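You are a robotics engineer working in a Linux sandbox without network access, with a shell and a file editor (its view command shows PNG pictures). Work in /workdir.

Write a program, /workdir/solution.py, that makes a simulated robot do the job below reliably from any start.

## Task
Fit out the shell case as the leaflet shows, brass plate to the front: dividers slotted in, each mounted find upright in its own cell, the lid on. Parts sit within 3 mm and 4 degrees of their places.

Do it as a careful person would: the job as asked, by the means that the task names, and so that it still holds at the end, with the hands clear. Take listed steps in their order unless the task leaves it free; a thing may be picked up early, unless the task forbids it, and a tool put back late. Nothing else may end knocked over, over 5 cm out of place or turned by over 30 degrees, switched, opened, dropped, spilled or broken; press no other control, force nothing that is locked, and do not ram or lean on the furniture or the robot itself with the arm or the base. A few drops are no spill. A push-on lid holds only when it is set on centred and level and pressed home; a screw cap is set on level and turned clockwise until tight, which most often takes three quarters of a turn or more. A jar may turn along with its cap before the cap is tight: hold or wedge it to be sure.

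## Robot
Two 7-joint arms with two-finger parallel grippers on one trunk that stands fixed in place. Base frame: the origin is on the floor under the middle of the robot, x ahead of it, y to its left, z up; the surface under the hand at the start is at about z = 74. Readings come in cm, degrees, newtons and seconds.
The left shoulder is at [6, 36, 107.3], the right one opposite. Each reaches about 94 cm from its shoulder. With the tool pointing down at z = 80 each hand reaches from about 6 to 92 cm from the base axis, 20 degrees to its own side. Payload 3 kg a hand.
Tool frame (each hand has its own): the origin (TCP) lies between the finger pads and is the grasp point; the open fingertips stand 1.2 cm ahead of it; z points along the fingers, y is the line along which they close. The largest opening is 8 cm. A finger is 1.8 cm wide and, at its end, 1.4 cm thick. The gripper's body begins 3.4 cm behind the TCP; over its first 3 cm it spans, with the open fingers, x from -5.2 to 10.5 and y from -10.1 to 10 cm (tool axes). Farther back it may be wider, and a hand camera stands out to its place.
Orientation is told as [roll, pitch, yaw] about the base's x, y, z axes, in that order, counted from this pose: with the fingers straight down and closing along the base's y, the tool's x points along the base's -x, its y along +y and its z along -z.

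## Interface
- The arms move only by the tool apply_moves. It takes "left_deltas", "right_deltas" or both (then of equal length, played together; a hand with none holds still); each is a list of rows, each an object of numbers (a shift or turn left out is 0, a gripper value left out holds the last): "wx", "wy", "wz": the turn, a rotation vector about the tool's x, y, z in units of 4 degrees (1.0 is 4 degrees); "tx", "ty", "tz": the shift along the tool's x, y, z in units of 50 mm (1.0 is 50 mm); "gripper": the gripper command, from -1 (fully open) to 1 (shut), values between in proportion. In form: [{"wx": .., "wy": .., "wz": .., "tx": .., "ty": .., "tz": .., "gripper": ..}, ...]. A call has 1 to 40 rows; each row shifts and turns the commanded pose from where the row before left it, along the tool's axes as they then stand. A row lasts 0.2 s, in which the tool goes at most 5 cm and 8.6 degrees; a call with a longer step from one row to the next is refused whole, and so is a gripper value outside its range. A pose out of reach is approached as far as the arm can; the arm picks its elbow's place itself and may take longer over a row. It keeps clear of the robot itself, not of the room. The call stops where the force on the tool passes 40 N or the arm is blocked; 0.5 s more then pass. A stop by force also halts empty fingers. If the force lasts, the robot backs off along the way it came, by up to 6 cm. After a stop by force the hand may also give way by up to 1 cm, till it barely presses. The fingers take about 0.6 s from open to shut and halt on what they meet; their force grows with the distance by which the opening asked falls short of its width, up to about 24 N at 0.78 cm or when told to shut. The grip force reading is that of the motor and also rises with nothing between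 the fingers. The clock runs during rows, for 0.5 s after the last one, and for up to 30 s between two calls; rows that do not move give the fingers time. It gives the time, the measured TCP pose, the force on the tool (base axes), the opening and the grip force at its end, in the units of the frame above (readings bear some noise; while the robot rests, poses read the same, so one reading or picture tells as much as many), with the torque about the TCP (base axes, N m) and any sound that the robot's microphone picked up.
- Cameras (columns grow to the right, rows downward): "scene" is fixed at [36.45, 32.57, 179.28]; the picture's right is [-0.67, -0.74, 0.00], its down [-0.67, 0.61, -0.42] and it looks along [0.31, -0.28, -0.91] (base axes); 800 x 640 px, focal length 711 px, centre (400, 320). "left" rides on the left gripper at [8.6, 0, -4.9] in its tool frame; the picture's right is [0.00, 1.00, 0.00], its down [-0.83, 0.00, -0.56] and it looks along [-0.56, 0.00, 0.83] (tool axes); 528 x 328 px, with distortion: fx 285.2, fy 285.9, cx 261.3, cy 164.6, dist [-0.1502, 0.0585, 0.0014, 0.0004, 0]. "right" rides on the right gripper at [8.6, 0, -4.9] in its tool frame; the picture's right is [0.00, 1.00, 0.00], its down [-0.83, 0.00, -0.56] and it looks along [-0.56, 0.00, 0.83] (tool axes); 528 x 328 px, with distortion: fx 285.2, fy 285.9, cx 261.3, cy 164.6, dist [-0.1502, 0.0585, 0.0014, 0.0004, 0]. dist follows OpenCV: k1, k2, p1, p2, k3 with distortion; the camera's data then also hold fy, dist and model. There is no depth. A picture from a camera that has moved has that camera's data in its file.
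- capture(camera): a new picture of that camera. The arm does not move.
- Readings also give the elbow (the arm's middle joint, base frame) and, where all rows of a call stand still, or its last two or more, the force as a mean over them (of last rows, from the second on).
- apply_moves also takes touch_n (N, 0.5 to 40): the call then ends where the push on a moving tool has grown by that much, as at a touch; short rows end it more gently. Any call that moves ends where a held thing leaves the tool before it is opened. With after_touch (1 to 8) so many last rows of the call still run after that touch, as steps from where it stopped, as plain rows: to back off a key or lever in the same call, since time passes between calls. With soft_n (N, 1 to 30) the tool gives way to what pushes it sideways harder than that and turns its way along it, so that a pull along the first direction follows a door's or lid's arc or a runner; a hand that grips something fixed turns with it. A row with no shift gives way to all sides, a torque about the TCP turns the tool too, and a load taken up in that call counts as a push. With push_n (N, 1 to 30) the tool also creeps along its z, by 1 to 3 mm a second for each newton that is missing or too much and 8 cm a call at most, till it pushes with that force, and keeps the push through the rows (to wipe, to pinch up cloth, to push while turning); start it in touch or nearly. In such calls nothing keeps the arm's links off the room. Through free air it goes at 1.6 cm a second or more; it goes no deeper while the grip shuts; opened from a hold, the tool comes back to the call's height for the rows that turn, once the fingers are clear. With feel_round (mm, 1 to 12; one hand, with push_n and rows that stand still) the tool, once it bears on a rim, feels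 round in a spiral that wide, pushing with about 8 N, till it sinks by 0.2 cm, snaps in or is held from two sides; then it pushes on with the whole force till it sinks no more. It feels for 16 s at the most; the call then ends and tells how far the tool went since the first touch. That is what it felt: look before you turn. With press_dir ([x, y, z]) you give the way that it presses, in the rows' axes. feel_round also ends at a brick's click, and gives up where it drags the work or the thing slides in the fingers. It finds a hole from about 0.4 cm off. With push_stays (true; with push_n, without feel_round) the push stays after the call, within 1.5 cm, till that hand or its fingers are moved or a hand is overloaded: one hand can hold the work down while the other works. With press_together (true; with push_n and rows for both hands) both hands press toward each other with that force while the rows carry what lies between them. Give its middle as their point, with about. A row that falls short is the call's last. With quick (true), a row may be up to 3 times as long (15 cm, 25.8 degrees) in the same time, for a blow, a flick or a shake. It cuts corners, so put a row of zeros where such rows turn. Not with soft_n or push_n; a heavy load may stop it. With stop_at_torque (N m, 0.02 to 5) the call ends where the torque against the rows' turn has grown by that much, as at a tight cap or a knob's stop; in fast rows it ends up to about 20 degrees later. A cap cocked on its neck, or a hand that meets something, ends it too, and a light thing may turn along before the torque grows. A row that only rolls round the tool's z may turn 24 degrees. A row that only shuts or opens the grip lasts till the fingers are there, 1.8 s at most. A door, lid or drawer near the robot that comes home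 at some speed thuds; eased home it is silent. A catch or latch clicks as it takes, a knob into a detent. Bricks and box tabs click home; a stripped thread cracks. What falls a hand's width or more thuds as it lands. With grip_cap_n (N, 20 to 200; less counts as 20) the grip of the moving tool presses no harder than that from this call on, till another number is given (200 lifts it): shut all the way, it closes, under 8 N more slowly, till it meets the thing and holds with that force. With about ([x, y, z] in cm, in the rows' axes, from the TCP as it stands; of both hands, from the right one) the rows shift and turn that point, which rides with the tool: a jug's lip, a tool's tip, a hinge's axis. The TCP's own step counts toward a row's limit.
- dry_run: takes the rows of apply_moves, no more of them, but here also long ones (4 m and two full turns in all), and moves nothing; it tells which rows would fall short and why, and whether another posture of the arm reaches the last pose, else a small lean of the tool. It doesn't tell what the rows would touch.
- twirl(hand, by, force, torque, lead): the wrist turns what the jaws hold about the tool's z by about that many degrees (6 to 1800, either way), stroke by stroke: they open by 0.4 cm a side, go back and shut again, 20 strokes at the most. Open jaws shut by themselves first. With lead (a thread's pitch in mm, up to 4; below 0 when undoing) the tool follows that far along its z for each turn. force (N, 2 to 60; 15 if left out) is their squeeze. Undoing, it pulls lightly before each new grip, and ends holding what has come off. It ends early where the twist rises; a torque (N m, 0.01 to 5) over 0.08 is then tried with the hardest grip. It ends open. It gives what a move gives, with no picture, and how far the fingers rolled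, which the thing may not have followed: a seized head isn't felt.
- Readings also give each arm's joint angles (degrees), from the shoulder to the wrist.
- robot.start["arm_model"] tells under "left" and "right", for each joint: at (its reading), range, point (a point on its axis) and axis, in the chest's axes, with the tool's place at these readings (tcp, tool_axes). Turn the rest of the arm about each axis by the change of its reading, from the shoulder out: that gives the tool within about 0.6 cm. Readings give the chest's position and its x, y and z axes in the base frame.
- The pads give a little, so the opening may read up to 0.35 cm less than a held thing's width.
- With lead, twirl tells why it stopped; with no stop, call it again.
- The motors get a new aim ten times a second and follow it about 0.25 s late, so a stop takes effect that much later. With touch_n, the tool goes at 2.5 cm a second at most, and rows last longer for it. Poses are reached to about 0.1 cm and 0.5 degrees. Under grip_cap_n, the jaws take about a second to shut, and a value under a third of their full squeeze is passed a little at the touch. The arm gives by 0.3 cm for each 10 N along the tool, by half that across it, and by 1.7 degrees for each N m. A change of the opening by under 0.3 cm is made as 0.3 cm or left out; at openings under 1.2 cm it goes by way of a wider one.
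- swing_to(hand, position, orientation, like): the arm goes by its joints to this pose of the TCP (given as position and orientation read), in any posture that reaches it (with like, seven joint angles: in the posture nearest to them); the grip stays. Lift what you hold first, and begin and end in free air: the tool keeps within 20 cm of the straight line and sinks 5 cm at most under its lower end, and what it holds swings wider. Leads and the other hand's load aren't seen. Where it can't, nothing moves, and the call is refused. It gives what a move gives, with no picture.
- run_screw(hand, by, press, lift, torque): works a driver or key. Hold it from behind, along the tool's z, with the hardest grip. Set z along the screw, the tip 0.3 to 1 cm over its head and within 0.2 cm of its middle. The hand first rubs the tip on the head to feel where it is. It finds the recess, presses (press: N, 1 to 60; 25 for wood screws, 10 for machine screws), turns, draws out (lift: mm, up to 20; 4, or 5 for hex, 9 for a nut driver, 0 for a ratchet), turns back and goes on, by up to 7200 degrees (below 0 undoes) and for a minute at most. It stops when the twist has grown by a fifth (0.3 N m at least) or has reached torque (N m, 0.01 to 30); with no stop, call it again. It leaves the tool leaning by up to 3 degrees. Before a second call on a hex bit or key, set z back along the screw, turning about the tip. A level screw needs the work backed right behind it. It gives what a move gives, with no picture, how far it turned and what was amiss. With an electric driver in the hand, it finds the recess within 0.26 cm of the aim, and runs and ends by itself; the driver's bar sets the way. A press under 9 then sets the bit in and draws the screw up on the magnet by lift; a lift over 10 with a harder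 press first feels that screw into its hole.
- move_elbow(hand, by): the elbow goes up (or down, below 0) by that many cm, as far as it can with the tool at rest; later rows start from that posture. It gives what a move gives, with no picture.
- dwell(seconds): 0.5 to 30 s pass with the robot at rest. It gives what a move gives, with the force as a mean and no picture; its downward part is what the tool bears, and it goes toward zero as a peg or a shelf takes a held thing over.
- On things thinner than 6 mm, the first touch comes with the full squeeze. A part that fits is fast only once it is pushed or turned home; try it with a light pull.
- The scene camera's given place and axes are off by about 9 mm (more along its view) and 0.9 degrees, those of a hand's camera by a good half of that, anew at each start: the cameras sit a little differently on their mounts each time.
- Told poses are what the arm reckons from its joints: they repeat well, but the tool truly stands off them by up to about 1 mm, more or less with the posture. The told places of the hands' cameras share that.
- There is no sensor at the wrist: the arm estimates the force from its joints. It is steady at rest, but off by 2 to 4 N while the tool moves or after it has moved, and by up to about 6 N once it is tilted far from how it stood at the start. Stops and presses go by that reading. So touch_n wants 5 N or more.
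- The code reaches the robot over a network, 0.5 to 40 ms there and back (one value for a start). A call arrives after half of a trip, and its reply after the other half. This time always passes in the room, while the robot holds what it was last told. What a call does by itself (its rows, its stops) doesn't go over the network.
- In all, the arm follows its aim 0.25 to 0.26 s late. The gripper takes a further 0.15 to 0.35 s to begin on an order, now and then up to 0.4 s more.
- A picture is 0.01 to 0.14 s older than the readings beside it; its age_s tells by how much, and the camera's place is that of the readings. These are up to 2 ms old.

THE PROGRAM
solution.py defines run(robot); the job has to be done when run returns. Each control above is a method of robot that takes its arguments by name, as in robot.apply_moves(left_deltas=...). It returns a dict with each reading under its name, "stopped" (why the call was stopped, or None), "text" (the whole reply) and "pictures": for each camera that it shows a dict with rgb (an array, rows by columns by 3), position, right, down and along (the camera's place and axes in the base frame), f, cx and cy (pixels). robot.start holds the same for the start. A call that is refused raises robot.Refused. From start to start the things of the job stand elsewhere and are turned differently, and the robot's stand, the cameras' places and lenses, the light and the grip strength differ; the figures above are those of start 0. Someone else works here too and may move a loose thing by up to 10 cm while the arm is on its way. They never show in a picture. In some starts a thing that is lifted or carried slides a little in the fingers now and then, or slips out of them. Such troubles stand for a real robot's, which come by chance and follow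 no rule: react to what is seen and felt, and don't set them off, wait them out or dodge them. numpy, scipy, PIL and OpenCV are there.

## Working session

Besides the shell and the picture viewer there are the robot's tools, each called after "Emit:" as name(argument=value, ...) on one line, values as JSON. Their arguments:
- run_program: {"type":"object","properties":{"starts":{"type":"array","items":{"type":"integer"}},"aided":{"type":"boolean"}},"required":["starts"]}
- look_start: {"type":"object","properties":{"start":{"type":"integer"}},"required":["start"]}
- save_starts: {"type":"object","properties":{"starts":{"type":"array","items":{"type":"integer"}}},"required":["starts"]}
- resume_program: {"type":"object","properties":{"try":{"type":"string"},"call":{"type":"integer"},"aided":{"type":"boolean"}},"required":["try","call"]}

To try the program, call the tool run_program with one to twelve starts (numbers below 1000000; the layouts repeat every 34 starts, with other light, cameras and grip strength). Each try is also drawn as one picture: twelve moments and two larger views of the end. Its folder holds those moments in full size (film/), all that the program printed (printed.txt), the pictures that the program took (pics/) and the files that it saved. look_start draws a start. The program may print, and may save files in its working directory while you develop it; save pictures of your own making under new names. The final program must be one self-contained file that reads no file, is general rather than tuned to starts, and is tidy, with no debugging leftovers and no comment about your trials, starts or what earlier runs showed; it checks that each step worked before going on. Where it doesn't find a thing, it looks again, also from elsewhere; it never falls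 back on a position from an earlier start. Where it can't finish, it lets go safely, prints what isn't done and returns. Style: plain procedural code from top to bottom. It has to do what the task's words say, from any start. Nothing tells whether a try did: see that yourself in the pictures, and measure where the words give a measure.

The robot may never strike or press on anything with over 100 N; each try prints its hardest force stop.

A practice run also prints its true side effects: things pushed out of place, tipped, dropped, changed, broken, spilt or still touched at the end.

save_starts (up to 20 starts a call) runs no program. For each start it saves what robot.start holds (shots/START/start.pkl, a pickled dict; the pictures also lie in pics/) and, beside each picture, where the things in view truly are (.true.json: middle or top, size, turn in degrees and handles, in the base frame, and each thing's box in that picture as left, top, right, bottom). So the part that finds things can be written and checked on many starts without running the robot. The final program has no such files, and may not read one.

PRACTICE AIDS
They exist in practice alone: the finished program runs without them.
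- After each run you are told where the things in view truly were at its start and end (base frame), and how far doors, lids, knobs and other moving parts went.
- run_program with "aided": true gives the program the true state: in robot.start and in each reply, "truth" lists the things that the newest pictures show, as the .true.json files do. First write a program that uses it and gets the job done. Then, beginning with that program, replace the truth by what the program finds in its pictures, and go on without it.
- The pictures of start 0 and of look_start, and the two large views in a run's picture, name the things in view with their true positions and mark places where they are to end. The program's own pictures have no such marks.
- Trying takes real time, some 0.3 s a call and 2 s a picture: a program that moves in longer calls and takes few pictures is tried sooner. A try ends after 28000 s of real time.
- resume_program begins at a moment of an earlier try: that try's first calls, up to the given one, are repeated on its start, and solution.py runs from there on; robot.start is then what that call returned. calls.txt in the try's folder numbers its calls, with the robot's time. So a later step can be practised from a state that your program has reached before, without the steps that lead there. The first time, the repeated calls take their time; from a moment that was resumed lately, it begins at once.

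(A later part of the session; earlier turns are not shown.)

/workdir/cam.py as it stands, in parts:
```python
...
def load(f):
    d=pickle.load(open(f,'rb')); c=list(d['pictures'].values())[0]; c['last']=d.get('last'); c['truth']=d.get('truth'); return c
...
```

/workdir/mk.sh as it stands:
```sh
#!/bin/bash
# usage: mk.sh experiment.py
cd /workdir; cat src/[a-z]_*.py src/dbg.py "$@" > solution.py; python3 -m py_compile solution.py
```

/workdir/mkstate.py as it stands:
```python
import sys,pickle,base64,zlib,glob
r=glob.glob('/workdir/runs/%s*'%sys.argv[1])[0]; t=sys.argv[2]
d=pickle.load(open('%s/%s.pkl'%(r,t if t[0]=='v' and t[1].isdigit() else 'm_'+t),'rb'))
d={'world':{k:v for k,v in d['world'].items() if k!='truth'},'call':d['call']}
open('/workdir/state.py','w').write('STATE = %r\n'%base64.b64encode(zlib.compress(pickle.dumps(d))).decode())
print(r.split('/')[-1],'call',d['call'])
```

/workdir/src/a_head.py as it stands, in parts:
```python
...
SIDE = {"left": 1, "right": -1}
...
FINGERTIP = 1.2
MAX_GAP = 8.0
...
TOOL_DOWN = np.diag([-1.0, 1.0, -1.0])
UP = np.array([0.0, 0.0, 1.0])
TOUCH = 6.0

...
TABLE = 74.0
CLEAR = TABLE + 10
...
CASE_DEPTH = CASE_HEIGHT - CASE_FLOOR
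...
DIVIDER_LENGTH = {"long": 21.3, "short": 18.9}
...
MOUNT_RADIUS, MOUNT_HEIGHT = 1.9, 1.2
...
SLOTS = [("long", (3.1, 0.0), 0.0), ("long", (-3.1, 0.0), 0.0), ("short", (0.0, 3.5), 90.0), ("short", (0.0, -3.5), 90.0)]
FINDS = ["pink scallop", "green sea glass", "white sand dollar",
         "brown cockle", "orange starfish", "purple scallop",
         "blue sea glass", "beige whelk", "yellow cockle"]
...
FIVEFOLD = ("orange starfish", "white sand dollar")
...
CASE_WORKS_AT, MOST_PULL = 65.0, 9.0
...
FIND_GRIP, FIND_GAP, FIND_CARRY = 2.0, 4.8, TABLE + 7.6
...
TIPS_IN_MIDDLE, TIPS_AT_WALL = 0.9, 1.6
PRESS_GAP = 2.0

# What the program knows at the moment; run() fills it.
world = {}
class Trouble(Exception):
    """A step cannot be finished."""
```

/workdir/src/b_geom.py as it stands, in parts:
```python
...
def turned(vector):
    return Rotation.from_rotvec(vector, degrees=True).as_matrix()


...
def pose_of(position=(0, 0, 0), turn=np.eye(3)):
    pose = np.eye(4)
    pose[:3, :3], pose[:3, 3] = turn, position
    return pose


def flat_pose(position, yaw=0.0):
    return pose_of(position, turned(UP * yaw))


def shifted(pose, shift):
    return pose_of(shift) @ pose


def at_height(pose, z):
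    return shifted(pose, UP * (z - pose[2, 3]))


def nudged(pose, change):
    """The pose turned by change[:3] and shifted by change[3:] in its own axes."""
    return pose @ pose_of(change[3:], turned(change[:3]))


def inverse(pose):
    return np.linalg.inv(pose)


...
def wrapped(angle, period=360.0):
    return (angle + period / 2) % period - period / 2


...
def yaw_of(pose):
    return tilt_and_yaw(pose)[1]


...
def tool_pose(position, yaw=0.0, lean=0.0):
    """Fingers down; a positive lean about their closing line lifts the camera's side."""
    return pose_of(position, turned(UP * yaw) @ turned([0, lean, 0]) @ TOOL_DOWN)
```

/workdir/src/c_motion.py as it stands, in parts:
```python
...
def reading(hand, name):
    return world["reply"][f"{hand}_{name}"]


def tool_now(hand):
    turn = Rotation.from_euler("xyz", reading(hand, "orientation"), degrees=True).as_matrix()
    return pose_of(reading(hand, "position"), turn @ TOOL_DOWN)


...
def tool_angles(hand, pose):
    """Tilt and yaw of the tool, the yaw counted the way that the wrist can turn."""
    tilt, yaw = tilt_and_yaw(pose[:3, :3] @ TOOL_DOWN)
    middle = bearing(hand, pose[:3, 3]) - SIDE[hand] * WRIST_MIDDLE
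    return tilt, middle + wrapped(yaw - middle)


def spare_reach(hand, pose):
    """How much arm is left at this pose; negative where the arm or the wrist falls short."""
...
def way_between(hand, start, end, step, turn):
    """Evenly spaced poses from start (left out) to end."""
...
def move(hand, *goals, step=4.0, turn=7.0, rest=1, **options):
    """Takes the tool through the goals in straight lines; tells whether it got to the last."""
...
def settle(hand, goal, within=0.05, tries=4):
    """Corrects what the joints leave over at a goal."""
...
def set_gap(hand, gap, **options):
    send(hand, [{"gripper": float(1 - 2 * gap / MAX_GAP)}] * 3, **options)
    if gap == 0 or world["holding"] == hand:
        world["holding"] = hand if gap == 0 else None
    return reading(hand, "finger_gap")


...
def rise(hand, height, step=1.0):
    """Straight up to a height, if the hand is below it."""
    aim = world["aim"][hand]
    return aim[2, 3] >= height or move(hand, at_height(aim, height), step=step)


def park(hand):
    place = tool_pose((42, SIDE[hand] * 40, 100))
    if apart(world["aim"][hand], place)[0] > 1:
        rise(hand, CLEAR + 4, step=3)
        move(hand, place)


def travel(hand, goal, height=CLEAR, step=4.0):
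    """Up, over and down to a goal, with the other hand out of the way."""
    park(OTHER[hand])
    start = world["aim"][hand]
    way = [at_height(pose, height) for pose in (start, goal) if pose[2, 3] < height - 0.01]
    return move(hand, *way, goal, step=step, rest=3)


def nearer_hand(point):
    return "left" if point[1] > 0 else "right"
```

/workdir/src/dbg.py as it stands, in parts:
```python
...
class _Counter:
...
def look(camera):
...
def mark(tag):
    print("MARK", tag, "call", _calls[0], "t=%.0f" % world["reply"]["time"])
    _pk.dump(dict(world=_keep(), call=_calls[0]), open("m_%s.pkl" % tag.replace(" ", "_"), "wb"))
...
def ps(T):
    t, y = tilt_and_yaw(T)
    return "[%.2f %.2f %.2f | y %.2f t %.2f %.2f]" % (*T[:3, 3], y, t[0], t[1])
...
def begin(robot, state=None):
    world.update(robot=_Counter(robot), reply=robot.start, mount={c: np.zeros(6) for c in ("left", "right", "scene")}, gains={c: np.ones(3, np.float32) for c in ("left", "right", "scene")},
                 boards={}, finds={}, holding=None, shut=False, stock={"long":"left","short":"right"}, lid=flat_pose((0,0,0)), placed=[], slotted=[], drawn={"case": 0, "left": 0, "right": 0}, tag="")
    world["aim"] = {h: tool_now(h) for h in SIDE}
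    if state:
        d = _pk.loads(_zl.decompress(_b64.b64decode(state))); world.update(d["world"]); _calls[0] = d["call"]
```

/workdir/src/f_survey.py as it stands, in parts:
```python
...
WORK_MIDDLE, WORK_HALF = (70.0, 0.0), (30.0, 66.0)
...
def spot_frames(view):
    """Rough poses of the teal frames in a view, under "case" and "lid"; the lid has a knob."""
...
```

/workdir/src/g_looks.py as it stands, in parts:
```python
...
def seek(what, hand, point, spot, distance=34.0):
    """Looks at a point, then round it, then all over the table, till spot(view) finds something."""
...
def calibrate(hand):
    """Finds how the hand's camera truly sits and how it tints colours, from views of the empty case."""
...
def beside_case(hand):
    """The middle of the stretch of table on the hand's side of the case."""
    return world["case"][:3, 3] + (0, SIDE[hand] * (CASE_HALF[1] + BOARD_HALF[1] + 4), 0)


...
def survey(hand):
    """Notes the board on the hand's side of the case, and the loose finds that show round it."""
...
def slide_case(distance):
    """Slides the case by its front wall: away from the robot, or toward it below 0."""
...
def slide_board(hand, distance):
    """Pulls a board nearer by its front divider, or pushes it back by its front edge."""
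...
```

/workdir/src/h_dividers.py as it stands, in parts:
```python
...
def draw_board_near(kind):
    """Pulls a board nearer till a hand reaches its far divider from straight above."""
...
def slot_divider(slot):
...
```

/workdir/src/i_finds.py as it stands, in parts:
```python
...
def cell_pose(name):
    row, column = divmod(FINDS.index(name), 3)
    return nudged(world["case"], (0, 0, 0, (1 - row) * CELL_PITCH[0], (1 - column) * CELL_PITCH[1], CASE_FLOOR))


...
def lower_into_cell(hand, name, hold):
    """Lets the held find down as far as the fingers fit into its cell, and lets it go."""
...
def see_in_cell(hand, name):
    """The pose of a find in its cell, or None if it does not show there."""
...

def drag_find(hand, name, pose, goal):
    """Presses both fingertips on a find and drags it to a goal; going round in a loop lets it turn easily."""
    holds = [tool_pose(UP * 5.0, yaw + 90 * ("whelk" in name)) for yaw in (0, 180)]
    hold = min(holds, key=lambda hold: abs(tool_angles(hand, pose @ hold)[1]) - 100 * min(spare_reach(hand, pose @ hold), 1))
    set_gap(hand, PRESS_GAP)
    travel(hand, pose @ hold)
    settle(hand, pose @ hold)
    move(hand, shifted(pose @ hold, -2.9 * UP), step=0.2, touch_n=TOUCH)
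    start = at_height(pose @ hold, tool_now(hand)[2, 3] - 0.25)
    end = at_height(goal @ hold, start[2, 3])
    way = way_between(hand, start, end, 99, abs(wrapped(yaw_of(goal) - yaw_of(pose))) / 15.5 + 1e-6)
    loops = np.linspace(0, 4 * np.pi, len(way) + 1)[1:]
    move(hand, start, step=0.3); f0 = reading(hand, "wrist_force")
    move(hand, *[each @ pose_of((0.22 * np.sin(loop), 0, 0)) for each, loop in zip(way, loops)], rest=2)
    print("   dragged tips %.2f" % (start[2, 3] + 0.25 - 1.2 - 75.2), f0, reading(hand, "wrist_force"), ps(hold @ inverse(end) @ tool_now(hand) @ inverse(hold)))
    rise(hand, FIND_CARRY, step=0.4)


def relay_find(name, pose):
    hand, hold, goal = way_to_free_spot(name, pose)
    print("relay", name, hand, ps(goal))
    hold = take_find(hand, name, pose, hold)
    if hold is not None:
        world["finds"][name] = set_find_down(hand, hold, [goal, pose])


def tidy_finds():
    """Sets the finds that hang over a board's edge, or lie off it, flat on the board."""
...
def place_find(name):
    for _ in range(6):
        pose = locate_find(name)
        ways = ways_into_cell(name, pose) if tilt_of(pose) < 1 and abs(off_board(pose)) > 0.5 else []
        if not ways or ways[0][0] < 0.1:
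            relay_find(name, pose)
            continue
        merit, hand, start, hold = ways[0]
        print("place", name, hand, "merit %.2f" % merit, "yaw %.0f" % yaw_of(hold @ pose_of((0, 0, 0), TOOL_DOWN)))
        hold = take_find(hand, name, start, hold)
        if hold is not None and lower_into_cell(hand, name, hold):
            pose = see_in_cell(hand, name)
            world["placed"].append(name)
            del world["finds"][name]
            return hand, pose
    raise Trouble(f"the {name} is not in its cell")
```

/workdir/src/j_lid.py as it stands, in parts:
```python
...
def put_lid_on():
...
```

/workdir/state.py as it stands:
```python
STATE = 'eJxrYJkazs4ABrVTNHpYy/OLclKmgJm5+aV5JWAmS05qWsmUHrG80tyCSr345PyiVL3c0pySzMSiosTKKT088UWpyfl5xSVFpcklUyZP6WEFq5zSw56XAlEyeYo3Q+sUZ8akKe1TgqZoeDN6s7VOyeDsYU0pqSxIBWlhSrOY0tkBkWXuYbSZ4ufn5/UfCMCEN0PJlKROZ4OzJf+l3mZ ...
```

```bash
cd /workdir; grep PD runs/032*/printed.txt | cut -c4-120; grep -A12 Traceback runs/032*/printed.txt
```

```text
cock 0 ask -0.03 0.35 0 err -0.23 0.11 -0.0 sh 1.0 tips 2.15 f 7 6 lag 0.05 off [0.03 0.05]
cock 0 ask 0.03 -0.35 0 err 0.08 -0.06 0.2 sh 1.0 tips 2.14 f 6 4 lag 0.11 off [0.11 0.07]
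cock 0 ask -0.35 -0.03 0 err -0.03 0.09 0.2 sh 1.0 tips 2.15 f 7 5 lag 0.05 off [0.04 0.05]
cock 0 ask 0.35 0.03 0 err 0.12 -0.08 -0.2 sh 1.0 tips 2.17 f 7 6 lag 0.06 off [0.06 0.07]
cock 0 ask 0.00 0.00 8 err 0.03 0.05 -6.2 sh 1.0 tips 2.16 f 8 7 lag 0.03 off [0.07 0.05]
cock 0 ask 0.00 0.00 -8 err -0.06 -0.08 6.7 sh 1.0 tips 2.15 f 7 6 lag 0.03 off [0.07 0.07]
cock 2.5 ask -0.10 0.33 0 err -0.07 0.02 -0.6 sh 1.0 tips 1.76 f 8 6 lag 0.02 off [-0.01  0.06]
cock 2.5 ask 0.10 -0.33 0 err -0.05 -0.11 -0.9 sh 1.0 tips 1.65 f 6 7 lag 0.02 off [0.05 0.08]
cock 2.5 ask -0.33 -0.10 0 err 0.19 -0.05 -0.8 sh 1.0 tips 1.76 f 7 6 lag 0.03 off [0.   0.08]
cock 2.5 ask 0.33 0.10 0 err -0.07 -0.07 2.7 sh 1.0 tips 1.81 f 6 7 lag 0.04 off [0.   0.03]
cock 2.5 ask 0.00 0.00 8 err -0.07 0.06 -9.4 sh 1.0 tips 1.75 f 6 6 lag 0.01 off [ 0.06 -0.03]
cock 2.5 ask 0.00 0.00 -8 err -0.10 -0.10 6.9 sh 1.0 tips 1.77 f 7 7 lag 0.03 off [ 0.01 -0.01]
cock 3.0 ask 0.14 -0.32 0 err 0.00 0.00 32.5 sh 0.0 tips 1.50 f 6 6 lag 0.07 off [-0.    0.03]
cock 3.0 ask -0.14 0.32 0 err -0.00 -0.00 -11.0 sh 0.0 tips 2.08 f 6 5 lag 0.02 off [0.04 0.  ]
cock 3.0 ask 0.32 0.14 0 err 0.00 -0.00 -10.0 sh 0.0 tips 2.22 f 7 4 lag 0.02 off [0.05 0.02]
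cock 3.0 ask -0.32 -0.14 0 err 0.00 -0.00 -154.0 sh 0.0 tips 2.20 f 7 5 lag 0.12 off [ 0.05 -0.  ]
cock 3.0 ask 0.00 0.00 8 err 0.00 0.00 153.5 sh 0.0 tips 2.16 f 6 6 lag 0.02 off [-0.14  0.01]
cock 3.0 ask 0.00 0.00 -8 err 0.00 0.00 -148.0 sh 0.0 tips 2.19 f 6 5 lag 0.02 off [-0.06  0.  ]
scal 0 ask 0.29 0.19 0 err 0.00 -0.05 0.7 sh 0.9 tips 2.07 f 8 9 lag 0.01 off [-0.02  0.01]
scal 0 ask -0.29 -0.19 0 err 0.06 0.05 -0.6 sh 0.8 tips 2.10 f 7 6 lag 0.03 off [0.02 0.05]
scal 0 ask -0.19 0.29 0 err -0.08 0.02 0.8 sh 0.8 tips 2.09 f 7 6 lag 0.02 off [0.08 0.03]
scal 0 ask 0.19 -0.29 0 err 0.06 -0.04 -0.7 sh 0.9 tips 2.08 f 6 6 lag 0.05 off [0.02 0.11]
scal 0 ask 0.00 0.00 8 err -0.05 0.11 -6.9 sh 0.9 tips 2.09 f 7 7 lag 0.02 off [ 0.06 -0.02]
scal 0 ask 0.00 0.00 -8 err 0.02 -0.09 8.8 sh 0.8 tips 2.09 f 7 7 lag 0.03 off [0.07 0.1 ]
scal 2.6 ask -0.28 -0.21 0 err -0.03 -0.11 0.0 sh 0.9 tips 1.79 f 7 7 lag 0.03 off [0.04 0.01]
scal 2.6 ask 0.28 0.21 0 err -0.09 -0.03 0.2 sh 0.9 tips 1.77 f 8 8 lag 0.03 off [0.   0.01]
scal 2.6 ask 0.21 -0.28 0 err -0.04 -0.24 -0.1 sh 0.9 tips 1.77 f 6 6 lag 0.05 off [0.02 0.01]
scal 2.6 ask -0.21 0.28 0 err 0.22 -0.30 0.8 sh 0.9 tips 3.20 f 3 2 lag 0.04 off [0.   0.01]
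scal 2.6 ask 0.00 0.00 8 err -0.06 -0.13 -8.4 sh 0.9 tips 3.31 f 1 1 lag 0.01 off [-0.09  0.04]
scal 2.6 ask 0.00 0.00 -8 err -0.03 0.01 7.8 sh 0.9 tips 3.38 f 10 8 lag 0.03 off [-0.01 -0.01]
scal 3.2 ask -0.05 -0.35 0 err 0.04 0.32 -0.2 sh 0.8 tips 3.41 f 8 8 lag 0.03 off [ 0.01 -0.1 ]
scal 3.2 ask 0.05 0.35 0 err 0.00 -0.33 0.6 sh 0.9 tips 3.36 f 10 11 lag 0.08 off [0.03 0.01]
scal 3.2 ask 0.35 -0.05 0 err -0.15 0.07 0.2 sh 0.8 tips 3.39 f 8 11 lag 0.02 off [-0.04 -0.03]
scal 3.2 ask -0.35 0.05 0 err 0.32 -0.06 -0.2 sh 0.8 tips 3.37 f 9 7 lag 0.10 off [-0.06  0.04]
scal 3.2 ask 0.00 0.00 8 err 0.14 -0.03 -7.5 sh 0.8 tips 3.40 f 8 10 lag 0.03 off [-0.06 -0.09]
scal 3.2 ask 0.00 0.00 -8 err 0.00 -0.01 8.3 sh 0.8 tips 3.40 f 10 6 lag 0.02 off [-0.02  0.01]
sand 0 ask 0.13 0.32 0 err -0.10 -0.04 -0.5 sh 1.0 tips 1.87 f 6 7 lag 0.07 off [ 0.06 -0.06]
sand 0 ask -0.13 -0.32 0 err 0.00 0.04 -0.0 sh 1.0 tips 1.88 f 6 6 lag 0.03 off [-0.   -0.01]
sand 0 ask -0.32 0.13 0 err 0.01 0.03 -0.0 sh 1.0 tips 1.87 f 6 8 lag 0.05 off [0.01 0.03]
sand 0 ask 0.32 -0.13 0 err 0.10 0.01 -1.5 sh 1.0 tips 1.89 f 6 6 lag 0.08 off [0.1  0.02]
sand 0 ask 0.00 0.00 8 err -0.03 0.03 -6.5 sh 1.0 tips 1.88 f 6 5 lag 0.01 off [0.01 0.03]
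sand 0 ask 0.00 0.00 -8 err 0.00 -0.09 7.5 sh 1.0 tips 1.89 f 5 5 lag 0.03 off [-0.    0.01]
sand 2.2 ask 0.33 0.12 0 err -0.12 -0.07 0.0 sh 1.0 tips 1.58 f 6 6 lag 0.03 off [0.05 0.  ]
sand 2.2 ask -0.33 -0.12 0 err 0.02 -0.00 0.5 sh 1.0 tips 1.61 f 6 5 lag 0.05 off [ 0.03 -0.01]
sand 2.2 ask -0.12 0.33 0 err -0.10 0.04 -1.0 sh 1.0 tips 1.61 f 6 6 lag 0.02 off [0.05 0.04]
sand 2.2 ask 0.12 -0.33 0 err -0.01 -0.11 0.5 sh 1.0 tips 1.56 f 7 6 lag 0.02 off [0.07 0.01]
sand 2.2 ask 0.00 0.00 8 err -0.09 0.07 -6.5 sh 1.0 tips 1.57 f 6 5 lag 0.02 off [0.03 0.04]
sand 2.2 ask 0.00 0.00 -8 err -0.03 0.01 5.5 sh 1.0 tips 1.58 f 6 5 lag 0.03 off [0.06 0.04]
sand 2.8 ask -0.05 0.35 0 err -0.04 0.09 1.5 sh 1.0 tips 1.49 f 7 6 lag 0.05 off [0.01 0.04]
sand 2.8 ask 0.05 -0.35 0 err -0.03 0.05 -1.0 sh 1.0 tips 1.51 f 7 6 lag 0.06 off [0.01 0.08]
sand 2.8 ask -0.35 -0.05 0 err 0.01 0.08 -2.5 sh 1.0 tips 1.49 f 6 6 lag 0.06 off [0.03 0.07]
sand 2.8 ask 0.35 0.05 0 err -0.18 -0.12 -0.5 sh 1.0 tips 1.50 f 6 4 lag 0.05 off [0.07 0.01]
sand 2.8 ask 0.00 0.00 8 err 0.03 0.02 -6.0 sh 1.0 tips 1.50 f 6 6 lag 0.03 off [0.05 0.04]
sand 2.8 ask 0.00 0.00 -8 err -0.08 0.02 7.0 sh 1.0 tips 1.51 f 6 5 lag 0.04 off [0.03 0.01]
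sea 0 ask -0.19 -0.29 0 err -0.08 -0.08 -0.3 sh 1.0 tips 1.68 f 6 6 lag 0.01 off [0.05 0.03]
sea 0 ask 0.19 0.29 0 err -0.09 -0.09 -0.1 sh 1.0 tips 1.69 f 8 6 lag 0.06 off [0.02 0.06]
sea 0 ask 0.29 -0.19 0 err 0.06 -0.19 0.0 sh 1.0 tips 1.69 f 7 5 lag 0.03 off [0.06 0.1 ]
sea 0 ask -0.29 0.19 0 err -0.16 -0.02 0.6 sh 1.0 tips 1.69 f 5 5 lag 0.02 off [0.03 0.02]
sea 0 ask 0.00 0.00 8 err 0.04 -0.04 -4.0 sh 1.0 tips 1.69 f 6 7 lag 0.01 off [ 0.04 -0.01]
sea 0 ask 0.00 0.00 -8 err -0.16 -0.04 5.5 sh 1.0 tips 1.69 f 7 6 lag 0.05 off [0.02 0.05]
sea 2.2 ask -0.32 -0.13 0 err -0.06 -0.04 0.1 sh 1.0 tips 1.68 f 6 5 lag 0.04 off [0.05 0.03]
sea 2.2 ask 0.32 0.13 0 err -0.04 0.01 0.1 sh 1.0 tips 1.67 f 7 6 lag 0.03 off [-0.    0.03]
sea 2.2 ask 0.13 -0.32 0 err 0.06 0.02 -0.4 sh 1.0 tips 1.69 f 6 5 lag 0.02 off [0.05 0.06]
sea 2.2 ask -0.13 0.32 0 err -0.06 0.05 0.4 sh 1.0 tips 1.68 f 6 7 lag 0.02 off [0.01 0.04]
sea 2.2 ask 0.00 0.00 8 err -0.18 0.09 -7.2 sh 1.0 tips 1.68 f 7 6 lag 0.06 off [0.   0.06]
sea 2.2 ask 0.00 0.00 -8 err 0.11 -0.04 6.7 sh 1.0 tips 1.69 f 7 6 lag 0.02 off [0.07 0.02]
sea 2.6 ask 0.21 0.28 0 err -0.05 -0.07 1.4 sh 1.0 tips 1.63 f 6 7 lag 0.03 off [-0.02  0.04]
sea 2.6 ask -0.21 -0.28 0 err -0.08 -0.07 0.6 sh 1.0 tips 1.62 f 6 6 lag 0.03 off [0.02 0.06]
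sea 2.6 ask -0.28 0.21 0 err -0.05 -0.06 -0.4 sh 1.0 tips 1.63 f 7 6 lag 0.06 off [0.   0.05]
sea 2.6 ask 0.28 -0.21 0 err -0.05 -0.14 -0.2 sh 1.0 tips 1.65 f 6 6 lag 0.02 off [0.03 0.03]
sea 2.6 ask 0.00 0.00 8 err -0.18 -0.02 -7.3 sh 1.0 tips 1.63 f 6 7 lag 0.04 off [0.01 0.07]
sea 2.6 ask 0.00 0.00 -8 err -0.05 -0.15 8.8 sh 1.0 tips 1.61 f 7 5 lag 0.02 off [0.04 0.08]
```

```bash
cd /workdir
python3 mkstate.py 028 placed; cat > e16.py <<'EOF'
def press_drag(hand, pose, goal, gap, yaw, R, loops):
    hold = tool_pose(UP * 5.0, yaw)
    set_gap(hand, gap if gap else 0.0001)
    travel(hand, pose @ hold, 81)
    move(hand, shifted(pose @ hold, -0.9 * UP), step=0.3, touch_n=TOUCH)
    settle(hand, shifted(pose @ hold, -0.9 * UP))
    move(hand, shifted(world["aim"][hand], -2.1 * UP), step=0.1, touch_n=TOUCH)
    touch = tool_now(hand)
    move(hand, shifted(world["aim"][hand], -0.3 * UP), step=0.15)
    f0 = reading(hand, "wrist_force")
    start = tool_now(hand)
    end = goal @ inverse(pose) @ start
    end = at_height(end, start[2, 3])
    aim = world["aim"][hand]
    last = at_height(goal @ inverse(pose) @ aim, aim[2, 3])
    n = 12 * loops
    way = way_between(hand, aim, last, 99, abs(wrapped(yaw_of(goal) - yaw_of(pose))) / (n - 0.5) + 1e-6)
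    t = np.arange(1, len(way) + 1)
    rad = R * np.minimum(np.minimum(t, len(way) - t) / 3, 1); ang = np.radians(30 * t)
    move(hand, *[shifted(w, (r * np.cos(a), r * np.sin(a), 0)) for w, r, a in zip(way, rad, ang)], rest=2)
    for _ in range(4):
        now = tool_now(hand); e = (end - now)[:3, 3] * (1, 1, 0); dy = wrapped(tool_angles(hand, end)[1] - tool_angles(hand, now)[1])
        if np.linalg.norm(e) < 0.03 and abs(dy) < 0.3: break
        move(hand, shifted(world["aim"][hand], 0.7 * e) @ pose_of((0, 0, 0), turned((0, 0, -0.7 * dy))))
    now = tool_now(hand)
    info = "tips %.2f %.2f f %.0f %.0f" % (touch[2, 3] - 1.2 - 75.2, now[2, 3] - 1.2 - 75.2, f0[2], reading(hand, "wrist_force")[2])
    move(hand, shifted(world["aim"][hand], 0.8 * UP), step=0.15)
    rise(hand, 81)
    return info
def run(robot):
    begin(robot, STATE)
    hand = "right"
    for name in ("brown cockle", "purple scallop", "white sand dollar", "blue sea glass", "yellow cockle", "orange starfish", "beige whelk"):
        pose = see_in_cell(hand, name)
        for gap, R in ((0, 0.4), (1.3, 0.4), (1.8, 0.4)):
            for k in range(2):
                if pose is None: break
                turn = -8 if wrapped(yaw_of(inverse(cell_pose(name)) @ pose), 72) > 0 else 8
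                goal = flat_pose(cell_pose(name)[:3, 3], yaw_of(pose) + turn)
                pose = flat_pose((*pose[:2, 3], 75.2), yaw_of(pose))
                info = press_drag(hand, pose, goal, gap, 0, R, 3)
                new = see_in_cell(hand, name)
                if new is not None:
                    e = inverse(goal) @ new
                    print("PD", name.split()[1][:4], gap, "ask %d got %.1f" % (turn, wrapped(yaw_of(new) - yaw_of(pose), 72)), "err %.2f %.2f" % (e[0, 3], e[1, 3]), info)
                pose = new
    print("\n" * 2500)
EOF
./mk.sh state.py e16.py
```

```text
028_start0 call 626
```

Emit:
resume_program(try="028_start0", call=626, aided=false)

```text
start 0: the program ran to its end; ended at 2325 s after 711 calls; force stops 1, the hardest at 394 N; side effects: none; picture: runs/033_start0/film.png
truly, at the start (base frame, cm): long divider middle [81.1, 39.0, 76.1], turned -84.0 degrees; short divider middle [82.6, -18.5, 76.1], turned -90.0 degrees; long divider middle [85.9, 39.5, 76.1], turned -84.0 degrees; short divider middle [87.4, -18.5, 76.1], turned -90.0 degrees; mounted pink scallop middle [68.3, -26.3, 75.8], turned -90.0 degrees; mounted green sea glass middle [55.1, -14.5, 75.4], turned -27.0 degrees; mounted white sand dollar middle [77.3, -16.6, 75.7], turned 2.0 degrees; mounted brown cockle middle [56.9, -30.8, 75.9], turned 47.0 degrees; mounted orange starfish middle [76.7, -10.0, 75.8], turned -107.0 degrees; mounted purple scallop middle [60.4, -21.1, 75.8], turned -44.0 degrees; mounted blue sea glass middle [75.2, -24.9, 75.6], turned -112.0 degrees; mounted beige whelk middle [68.3, -10.7, 76.1], turned -44.0 degrees; mounted yellow cockle middle [68.3, -18.5, 75.9], turned -113.0 degrees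; glazed case lid middle [66.2, 37.4, 76.5], turned -84.0 degrees; mounted shell board middle [72.8, -18.5, 74.8], turned -90.0 degrees; shell case middle [73.8, 9.5, 76.3], turned -90.0 degrees
truly, at the end (base frame, cm): long divider middle [68.3, 9.5, 76.5], turned -90.0 degrees; short divider middle [65.1, 13.0, 76.5], turned -180.0 degrees; long divider middle [62.1, 9.5, 76.5], turned -90.0 degrees; short divider middle [65.2, 6.0, 76.5], turned -180.0 degrees; mounted pink scallop middle [71.3, 16.5, 76.2], turned -92.0 degrees; mounted green sea glass middle [71.1, 9.4, 76.0], turned -100.0 degrees; mounted white sand dollar middle [70.6, 2.6, 76.1], turned -19.0 degrees; mounted brown cockle middle [65.2, 16.5, 76.3], turned -88.0 degrees; mounted orange starfish middle [65.1, 9.4, 76.2], turned -80.0 degrees; mounted purple scallop middle [65.3, 2.5, 76.2], turned -67.0 degrees; mounted blue sea glass middle [58.9, 16.7, 76.0], turned -91.0 degrees; mounted beige whelk middle [59.1, 10.3, 76.5], turned -103.0 degrees; mounted yellow cockle middle [58.9, 2.5, 76.3], turned -92.0 degrees; glazed case lid middle [65.3, 37.3, 76.5], turned -84.0 degrees; shell case middle [65.2, 9.5, 76.3], turned -90.0 degrees; mounted shell board middle [68.2, -18.5, 74.8], turned -90.0 degrees
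```

```bash
cd /workdir; grep PD runs/033*/printed.txt | cut -c4-120; grep -A12 Traceback runs/033*/printed.txt
```

```text
cock 0 ask 8 got 8.4 err -0.20 0.06 tips 2.17 2.15 f 6 6
cock 0 ask -8 got -8.3 err -0.06 0.10 tips 2.16 2.13 f 8 6
cock 1.3 ask 8 got 7.1 err 0.15 0.19 tips 2.10 2.04 f 6 7
cock 1.3 ask -8 got -2.0 err 0.11 0.07 tips 2.13 2.04 f 5 6
cock 1.8 ask -8 got 1.3 err 0.03 0.02 tips 2.01 1.96 f 7 6
cock 1.8 ask -8 got -3.6 err -0.00 0.06 tips 2.01 1.98 f 6 6
scal 0 ask -8 got -6.5 err 0.09 0.01 tips 2.09 2.05 f 7 7
scal 0 ask 8 got 5.9 err 0.06 0.12 tips 2.08 2.05 f 6 7
scal 1.3 ask -8 got -0.4 err 0.26 -0.23 tips 2.01 1.95 f 6 5
scal 1.3 ask -8 got -0.4 err 0.22 -0.14 tips 2.01 1.93 f 7 7
scal 1.8 ask 8 got 14.4 err 0.35 -0.10 tips 1.98 1.87 f 8 5
scal 1.8 ask -8 got 9.7 err 0.03 -0.04 tips 1.93 1.87 f 7 6
sand 0 ask 8 got 6.0 err -0.01 0.31 tips 1.88 1.87 f 7 7
sand 0 ask -8 got -5.5 err -0.10 0.14 tips 1.90 1.88 f 6 6
sand 1.3 ask 8 got 5.0 err -0.09 0.17 tips 1.68 1.68 f 6 5
sand 1.3 ask -8 got -4.5 err -0.52 -0.02 tips 1.70 1.71 f 6 5
sand 1.8 ask 8 got 1.0 err -0.26 0.06 tips 1.65 1.62 f 6 6
sand 1.8 ask -8 got -1.0 err -0.85 0.03 tips 1.64 1.62 f 6 6
sea 0 ask 8 got 8.3 err -0.10 0.18 tips 1.68 1.68 f 7 6
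sea 0 ask -8 got -8.3 err 0.03 0.02 tips 1.68 1.68 f 7 4
sea 1.3 ask 8 got 8.3 err -0.09 0.11 tips 1.67 1.67 f 7 6
sea 1.3 ask -8 got -8.1 err -0.16 0.06 tips 1.68 1.66 f 6 6
sea 1.8 ask -8 got -7.6 err -0.02 -0.01 tips 1.70 1.68 f 7 5
sea 1.8 ask 8 got 6.6 err -0.04 0.21 tips 1.70 1.68 f 6 6
cock 0 ask -8 got -8.6 err -0.08 -0.06 tips 2.15 2.14 f 7 6
cock 0 ask 8 got 8.1 err -0.06 0.06 tips 2.15 2.14 f 7 6
cock 1.3 ask -8 got -1.7 err 0.13 0.10 tips 2.10 2.04 f 7 6
cock 1.3 ask 8 got 8.1 err 0.18 0.09 tips 2.10 2.05 f 6 6
cock 1.8 ask -8 got -1.0 err -0.13 -0.01 tips 2.04 1.95 f 6 7
cock 1.8 ask -8 got -7.3 err -0.09 0.08 tips 1.99 1.94 f 7 6
star 0 ask 8 got 7.7 err -0.02 0.07 tips 2.12 2.06 f 6 4
star 0 ask -8 got -6.0 err -0.00 0.03 tips 2.08 2.09 f 6 6
star 1.3 ask 8 got 2.1 err -0.12 0.09 tips 1.85 1.81 f 5 6
star 1.3 ask -8 got 1.1 err -0.09 0.07 tips 1.87 1.83 f 7 6
star 1.8 ask -8 got -4.0 err -0.13 0.00 tips 1.76 1.73 f 7 5
star 1.8 ask 8 got 10.6 err -0.11 -0.02 tips 1.76 1.71 f 6 7
whel 0 ask -8 got -20.6 err 0.95 0.98 tips 2.56 3.06 f 7 0
whel 0 ask 8 got 4.5 err -0.02 0.28 tips 2.55 2.64 f 8 9
whel 1.3 ask 8 got 0.2 err -0.12 0.76 tips 2.54 2.26 f 8 1
whel 1.3 ask 8 got -2.7 err -0.40 0.80 tips 2.54 2.27 f 11 1
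whel 1.8 ask 8 got 1.6 err -0.21 0.93 tips 2.61 2.27 f 7 2
whel 1.8 ask 8 got 1.7 err -0.06 0.84 tips 2.58 2.30 f 7 1
```

```bash
cd /workdir
python3 - <<'EOF'
p='src/i_finds.py'; s=open(p).read()
old=s[s.index('def drag_find('):s.index('def relay_find(')]
new='''def slide_fingers(hand, goal):
    """Brings pressing fingers to the goal's place and yaw, at the height that they press at."""
    for gain in (1.0, 0.7, 0.7, 0.7):
        now = tool_now(hand)
        shift, turn = (goal - now)[:3, 3] * (1, 1, 0), wrapped(tool_angles(hand, goal)[1] - tool_angles(hand, now)[1])
        if np.linalg.norm(shift) < 0.03 and abs(turn) < 0.3:
            return
        aim = shifted(world["aim"][hand], gain * shift) @ flat_pose((0, 0, 0), -gain * turn)
        if not move(hand, aim, step=0.06, rest=2, touch_n=JAM):
            return


def stir(hand, turn, radius):
    """Turns a pressed find while sliding it in circles, which frees it from the felt's hold."""
    count = 12 * int(np.ceil(abs(turn) / 3))
    start = world["aim"][hand]
    way = [shifted(start @ flat_pose((0, 0, 0), -turn * k / count),
                   turned(UP * 30 * k)[:, 0] * radius * min(k / 3, (count - k) / 3, 1)) for k in range(1, count + 1)]
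    return move(hand, *way, rest=2, touch_n=JAM)


def drag_find(name, pose):
    """Presses shut fingers on a find and drags it to its place; the tall whelk is pressed beside its shell."""
    cell = cell_pose(name)
    turn = np.clip(-find_error(name, pose)[1], -30, 30)
    turn *= abs(turn) > FIND_TURN_OFF - 1
    start, goal = flat_pose((*pose[:2, 3], cell[2, 3]), yaw_of(pose)), flat_pose(cell[:3, 3], yaw_of(pose) + turn)
    aside = WHELK_ASIDE * np.sign((inverse(start) @ goal)[0, 3]) * ("whelk" in name)
    holds = [tool_pose((aside, 0, CASE_DEPTH + FINGERTIP + 0.3), yaw) for yaw in (0, 180)]
    hand, hold = max(product(SIDE, holds), key=lambda way: min(spare_reach(way[0], each @ way[1]) for each in (start, goal)))
    travel(hand, shifted(start @ hold, UP))
    set_gap(hand, 0.1)
    move(hand, start @ hold, step=0.3, touch_n=TOUCH)
    settle(hand, start @ hold)
    move(hand, at_height(world["aim"][hand], cell[2, 3] + MOUNT_HEIGHT + FINGERTIP - 0.5), step=0.1, touch_n=TOUCH)
    pressed = inverse(start) @ tool_now(hand)
    if pressed[2, 3] - FINGERTIP < (1.5 if aside else 2.4):
        move(hand, shifted(world["aim"][hand], -0.3 * UP), step=0.15)
        slide_fingers(hand, flat_pose(goal[:3, 3], yaw_of(start)) @ pressed)
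        if turn and stir(hand, turn, 0.2 if aside else 0.4):
            slide_fingers(hand, goal @ pressed)
    print("   dragged", hand, "tips %.2f" % (pressed[2, 3] - 1.2), reading(hand, "wrist_force"), world["reply"]["stopped"] or "")
    move(hand, shifted(world["aim"][hand], 0.8 * UP), step=0.15)
    rise(hand, FIND_CARRY)
    return hand


def find_error(name, pose):
    """How far a find lies from the middle of its cell, and by how much it is turned."""
    off = inverse(cell_pose(name)) @ pose
    return np.linalg.norm(off[:2, 3]), wrapped(yaw_of(off), 72 if name in FIVEFOLD else 360)


def true_up_find(hand, name):
    """Drags a find in its cell till it sits right; False if it is not in its cell."""
    for attempt in range(10):
        pose = see_in_cell(hand, name)
        if pose is None:
            return False
        distance, turn = find_error(name, pose)
        if distance < FIND_OFF + 0.005 * attempt and abs(turn) < FIND_TURN_OFF + 0.1 * attempt:
            return True
        hand = drag_find(name, pose)
    raise Trouble(f"the {name} does not sit right in its cell")


'''
s=s.replace(old,new)
old=s[s.index('        if hold is not None and lower_into_cell(hand, name, hold):'):]
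new='''        if hold is None:
            continue
        del world["finds"][name]
        if lower_into_cell(hand, name, hold) and true_up_find(hand, name):
            world["placed"].append(name)
            return
    raise Trouble(f"the {name} is not in its cell")
'''
s=s.replace(old,new)
open(p,'w').write(s)
p='src/a_head.py'; s=open(p).read()
s=s.replace('PRESS_GAP = 2.0\n','FIND_OFF, FIND_TURN_OFF, WHELK_ASIDE = 0.19, 2.2, 1.75\n').replace("TOUCH = 6.0","TOUCH, JAM = 6.0, 12.0")
open(p,'w').write(s)
EOF
cat > e17.py <<'EOF'
def run(robot):
    begin(robot, STATE)
    for name in FINDS:
        true_up_find(nearer_hand(cell_pose(name)[:3, 3]), name)
    real = cell_pose
    for name in ("beige whelk", "pink scallop"):
        for ch in ((0, 0, 9, -0.25, 0.2, 0), (0, 0, -14, 0.25, -0.4, 0), (0, 0, 0, 0.0, 0.5, 0)):
            pose = see_in_cell("right", name)
            globals()["cell_pose"] = lambda n: nudged(real(n), ch)
            drag_find(name, pose)
            globals()["cell_pose"] = real
            print("ASKED", ch)
            true_up_find("right", name)
    print("\n" * 2500)
EOF
./mk.sh state.py e17.py
```

```text
(no output)
```

Emit:
resume_program(try="028_start0", call=626, aided=false)

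```text
start 0: the program ran to its end; ended at 1847 s after 444 calls; force stops 0; side effects: none; picture: runs/034_start0/film.png
truly, at the start (base frame, cm): long divider middle [81.1, 39.0, 76.1], turned -84.0 degrees; short divider middle [82.6, -18.5, 76.1], turned -90.0 degrees; long divider middle [85.9, 39.5, 76.1], turned -84.0 degrees; short divider middle [87.4, -18.5, 76.1], turned -90.0 degrees; mounted pink scallop middle [68.3, -26.3, 75.8], turned -90.0 degrees; mounted green sea glass middle [55.1, -14.5, 75.4], turned -27.0 degrees; mounted white sand dollar middle [77.3, -16.6, 75.7], turned 2.0 degrees; mounted brown cockle middle [56.9, -30.8, 75.9], turned 47.0 degrees; mounted orange starfish middle [76.7, -10.0, 75.8], turned -107.0 degrees; mounted purple scallop middle [60.4, -21.1, 75.8], turned -44.0 degrees; mounted blue sea glass middle [75.2, -24.9, 75.6], turned -112.0 degrees; mounted beige whelk middle [68.3, -10.7, 76.1], turned -44.0 degrees; mounted yellow cockle middle [68.3, -18.5, 75.9], turned -113.0 degrees; glazed case lid middle [66.2, 37.4, 76.5], turned -84.0 degrees; mounted shell board middle [72.8, -18.5, 74.8], turned -90.0 degrees; shell case middle [73.8, 9.5, 76.3], turned -90.0 degrees
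truly, at the end (base frame, cm): long divider middle [67.8, 9.4, 76.5], turned -91.0 degrees; short divider middle [64.8, 13.0, 76.5], turned 179.0 degrees; long divider middle [61.6, 9.5, 76.5], turned -91.0 degrees; short divider middle [64.6, 6.0, 76.5], turned 179.0 degrees; mounted pink scallop middle [70.9, 16.5, 76.2], turned -91.0 degrees; mounted green sea glass middle [70.8, 9.3, 76.0], turned -91.0 degrees; mounted white sand dollar middle [70.9, 2.5, 76.1], turned -20.0 degrees; mounted brown cockle middle [64.8, 16.4, 76.3], turned -92.0 degrees; mounted orange starfish middle [64.6, 9.5, 76.2], turned -92.0 degrees; mounted purple scallop middle [64.5, 2.5, 76.2], turned -90.0 degrees; mounted blue sea glass middle [58.6, 16.5, 76.0], turned -92.0 degrees; mounted beige whelk middle [58.4, 9.8, 76.5], turned -90.0 degrees; mounted yellow cockle middle [58.4, 2.5, 76.3], turned -90.0 degrees; glazed case lid middle [65.3, 37.3, 76.5], turned -84.0 degrees; shell case middle [64.7, 9.5, 76.3], turned -91.0 degrees; case lid board middle [70.4, 37.8, 74.8], turned -84.0 degrees
```

```bash
cd /workdir; grep -E "CELL|ASKED|dragged" runs/034*/printed.txt | sed 's/ t 0.00 0.00//' | cut -c4-120; grep -A12 Traceback runs/034*/printed.txt
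```

```text
CELL pink scallop 1 [-0.01 -0.04 -0.00 | y -1.47] score 0.69 share 0.90
CELL green sea glass 2 [-0.31 -0.11 0.03 | y -9.98] score 1.13 share 0.92
dragged left tips 1.70 [1.1, 2.2, 4.2] 
CELL green sea glass 3 [-0.14 -0.07 0.03 | y -0.03] score 1.16 share 0.98
CELL white sand dollar 4 [-0.32 -0.39 -0.08 | y -0.50] score 1.25 share 1.00
dragged left tips 1.88 [-1.1, -0.3, 6.3] 
CELL white sand dollar 5 [0.06 0.04 -0.06 | y 0.50] score 1.12 share 1.00
CELL brown cockle 6 [-0.01 -0.11 0.04 | y -0.79] score 0.87 share 0.98
CELL orange starfish 7 [-0.10 0.02 -0.01 | y -0.15] score 1.05 share 0.73
CELL purple scallop 8 [-0.10 -0.07 -0.04 | y 1.22] score 0.85 share 0.88
CELL blue sea glass 9 [-0.02 -0.05 0.03 | y 0.02] score 1.77 share 0.95
CELL beige whelk 10 [0.09 -0.18 -0.02 | y 1.09] score 0.81 share 0.94
dragged left tips 1.11 [1.3, -3.3, 5.1] 
CELL beige whelk 11 [-0.05 0.19 -0.02 | y 0.67] score 0.82 share 0.91
dragged left tips 1.12 [2.1, 1.8, 6.0] 
CELL beige whelk 12 [-0.23 -0.05 -0.01 | y 0.06] score 0.82 share 0.89
dragged left tips 1.10 [-2.3, -1.0, 5.9] 
CELL beige whelk 13 [-0.09 0.01 -0.01 | y -0.74] score 0.82 share 0.93
CELL yellow cockle 14 [-0.02 -0.08 -0.04 | y 0.22] score 1.26 share 0.98
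CELL beige whelk 15 [-0.11 0.03 -0.02 | y -1.61] score 0.83 share 0.91
dragged left tips 1.10 [0.5, -0.9, 0.1] stopped in row 12 (left hand): the force on the tool changed by as much as wa
ED (0, 0, 9, -0.25, 0.2, 0)
CELL beige whelk 16 [-0.05 0.17 -0.02 | y -0.42] score 0.83 share 0.93
CELL beige whelk 17 [-0.05 0.15 -0.02 | y -0.09] score 0.82 share 0.91
dragged left tips 1.14 [-1.8, 0.5, 5.3] stopped in row 19 (left hand): the force on the tool changed by as much as wa
ED (0, 0, -14, 0.25, -0.4, 0)
CELL beige whelk 18 [0.12 -0.20 -0.02 | y -12.87] score 0.81 share 0.93
dragged left tips 1.12 [2.2, -0.4, -0.4] stopped in row 22 (left hand): the force on the tool changed by as much as w
CELL beige whelk 19 [0.18 -0.11 -0.02 | y -8.70] score 0.79 share 0.91
dragged left tips 1.12 [0.8, 1.1, 4.0] stopped in row 3 (left hand): the force on the tool changed by as much as was 
CELL beige whelk 20 [0.28 -0.08 -0.01 | y -0.46] score 0.83 share 0.91
dragged left tips 1.11 [3.5, -1.6, 4.6] 
CELL beige whelk 21 [-0.12 0.03 -0.02 | y -1.02] score 0.80 share 0.89
CELL beige whelk 22 [-0.13 0.06 -0.02 | y -2.04] score 0.80 share 0.93
dragged left tips 1.13 [1.0, -3.9, 4.3] 
ED (0, 0, 0, 0.0, 0.5, 0)
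CELL beige whelk 23 [-0.22 0.64 -0.01 | y -1.25] score 0.83 share 0.91
dragged left tips 1.12 [-1.2, -2.2, 5.1] 
CELL beige whelk 24 [-0.04 0.14 -0.02 | y 0.82] score 0.80 share 0.93
CELL pink scallop 25 [0.05 -0.03 -0.02 | y -2.34] score 0.56 share 0.72
dragged left tips 2.08 [0.8, 0.6, 5.7] 
ED (0, 0, 9, -0.25, 0.2, 0)
CELL pink scallop 26 [-0.11 0.16 -0.01 | y 4.85] score 0.57 share 0.76
dragged left tips 2.09 [0.8, -2.9, 4.5] 
CELL pink scallop 27 [-0.06 0.04 -0.00 | y 2.96] score 0.68 share 0.79
dragged left tips 2.09 [2.5, -3.7, 5.0] 
CELL pink scallop 28 [-0.02 0.11 0.00 | y 0.36] score 0.69 share 0.86
CELL pink scallop 29 [-0.03 0.11 0.00 | y -0.21] score 0.60 share 0.74
dragged left tips 2.09 [1.1, -3.5, 4.2] 
ED (0, 0, -14, 0.25, -0.4, 0)
CELL pink scallop 30 [0.29 -0.29 -0.04 | y -11.01] score 0.62 share 0.77
dragged left tips 2.10 [-1.1, -1.6, 5.3] 
CELL pink scallop 31 [0.11 0.11 0.00 | y -3.82] score 0.72 share 0.88
dragged left tips 2.11 [-2.1, -2.3, 4.6] 
CELL pink scallop 32 [0.11 0.07 0.00 | y -1.67] score 0.69 share 0.89
CELL pink scallop 33 [0.12 0.06 -0.02 | y -2.07] score 0.60 share 0.79
dragged left tips 2.10 [-0.2, -1.9, 5.6] 
ED (0, 0, 0, 0.0, 0.5, 0)
CELL pink scallop 34 [0.02 0.51 0.00 | y 0.10] score 0.59 share 0.53
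dragged left tips 2.12 [1.1, -1.9, 5.3] 
CELL pink scallop 35 [-0.09 0.01 -0.01 | y 0.11] score 0.69 share 0.89
```

```bash
cd /workdir
sed -i 's/stir(hand, turn, 0.2 if aside else 0.4)/stir(hand, turn, 0.12 if aside else 0.4)/' src/i_finds.py
sed -i 's/WHELK_ASIDE = 0.19, 2.2, 1.75/WHELK_ASIDE = 0.19, 2.2, 1.7/' src/a_head.py
cat > src/k_main.py <<'EOF'


# ---------------------------------------------------------------- the job

def look_round():
    """Finds the case, the boards, the lid and the finds, and calibrates both hand cameras."""
    for hand in SIDE:
        park(hand)
    frames = spot_frames(look("scene"))
    world["case"] = frames.get("case", flat_pose((*WORK_MIDDLE, TABLE)))
    world["lid"] = frames.get("lid")
    for hand in SIDE:
        calibrate(hand)
        survey(hand)
    if len(world["stock"]) < len(DIVIDER_LENGTH):
        raise Trouble("the dividers are not where their boards are")
    if world["lid"] is None:
        world["lid"] = seek("the lid", "left", beside_case("left"), lid_in)


def draw_work_near():
    distance = min(world["case"][0, 3] - CASE_WORKS_AT, MOST_PULL)
    if distance > 1:
        slide_case(-distance)
    for kind in DIVIDER_LENGTH:
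        draw_board_near(kind)


def put_work_back():
    if world["drawn"]["case"] > 1:
        slide_case(world["drawn"]["case"])
    for hand in SIDE:
        if world["drawn"][hand] > 1:
            slide_board(hand, world["drawn"][hand])


def check_finds():
    for name in FINDS:
        if not true_up_find(nearer_hand(cell_pose(name)[:3, 3]), name):
            world["placed"].remove(name)
            place_find(name)


def do_job():
    look_round(); mark("looked")
    tidy_finds(); mark("tidied")
    draw_work_near(); mark("drawn")
    for slot in SLOTS:
        slot_divider(slot)
    mark("slotted")
    for name in FINDS:
        place_find(name)
    mark("placed")
    check_finds(); mark("checked")
    put_lid_on(); mark("shut")
    put_work_back()


def let_go():
    """Sets down whatever a hand still holds, and clears both hands away."""
    hand = world["holding"]
    if hand is not None:
        move(hand, at_height(world["aim"][hand], TABLE + FINGERTIP), step=0.3, touch_n=TOUCH)
        set_gap(hand, min(reading(hand, "finger_gap") + 0.6, MAX_GAP))
    for hand in SIDE:
        rise(hand, CLEAR + 4)
    for hand in SIDE:
        park(hand)


def undone():
    return ([f"a {slot[0]} divider" for slot in SLOTS if slot not in world["slotted"]]
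            + [f"the {name}" for name in FINDS if name not in world["placed"]] + ["the lid"] * (not world["shut"]))


def run(robot):
    cameras = ("scene", *SIDE)
    world.update(robot=robot, reply=robot.start, holding=None, boards={}, stock={}, finds={},
                 slotted=[], placed=[], shut=False, drawn={"case": 0.0, "left": 0.0, "right": 0.0},
                 mount={camera: np.zeros(6) for camera in cameras},
                 gains={camera: np.ones(3, np.float32) for camera in cameras})
    world["aim"] = {hand: tool_now(hand) for hand in SIDE}
    try:
        do_job()
    except (Trouble, robot.Refused) as trouble:
        print(f"Stopped: {trouble}. Not fitted: {', '.join(undone()) or 'nothing'}.")
    let_go()
EOF
cat >> src/dbg.py <<'EOF'
_send = send
def send(hand, rows, **options):
    stopped = _send(hand, rows, **options)
    r = world["reply"]
    snd = [str(v) for k, v in r.items() if ("sound" in k or "heard" in k) and v]
    if (stopped and "changed by as much" not in stopped) or snd:
        print("EVENT call", _calls[0], "t=%.0f" % r["time"], hand, ps(tool_now(hand) @ pose_of((0, 0, 0), TOOL_DOWN)), "gap", reading(hand, "finger_gap"), (stopped or "")[:150], snd)
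    return stopped
_run = run
EOF
cat > full.py <<'EOF'
def run(robot):
    try:
        _run(_Counter(robot))
        mark("end")
    except Exception:
        import traceback; traceback.print_exc(file=__import__("sys").stdout)
    print("\n" * 2500)
EOF
grep -n 'world\["lid"\]' src/[a-j]_*.py | cut -c1-150; ./mk.sh full.py; python3 - <<'EOF'
import pickle
d=pickle.load(open('/workdir/shots/0/start.pkl','rb')); print(list(d.keys()))
EOF
```

```text
src/g_looks.py:134:        world["lid"] = lid_in(view, world["lid"])
src/g_looks.py:165:               (beyond_edge(world["lid"], CASE_HALF, points), world["lid"][2, 3] + LID_TOP)]
src/h_dividers.py:43:        world["lid"] = lid_in(view, world["lid"])
src/j_lid.py:77:        side = nearer_hand(world["lid"][:3, 3])
src/j_lid.py:78:        world["lid"] = seek("the lid", side, world["lid"][:3, 3], lid_in, 28)
src/j_lid.py:79:        off = inverse(lid_seat()) @ world["lid"]; print("lid at", ps(off))
src/j_lid.py:83:        ways = ways_onto_case(world["lid"])
src/j_lid.py:87:        if take_lid(hand, world["lid"], hold):
src/j_lid.py:94:            world["lid"] = lid_seat()
['stopped', 'text', 'time', 'left_position', 'left_orientation', 'left_wrist_force', 'left_wrist_torque', 'left_finger_gap', 'left_grasp_force', 'left_joint angles', 'left_elbow', 'right_position', 'right_orientation', 'right_wrist_force', 'right_wrist_torque', 'right_finger_gap', 'right_grasp_force', 'right_joint angles', 'right_elbow', 'chest position', 'chest axes', 'pictures', 'arm_model']
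```

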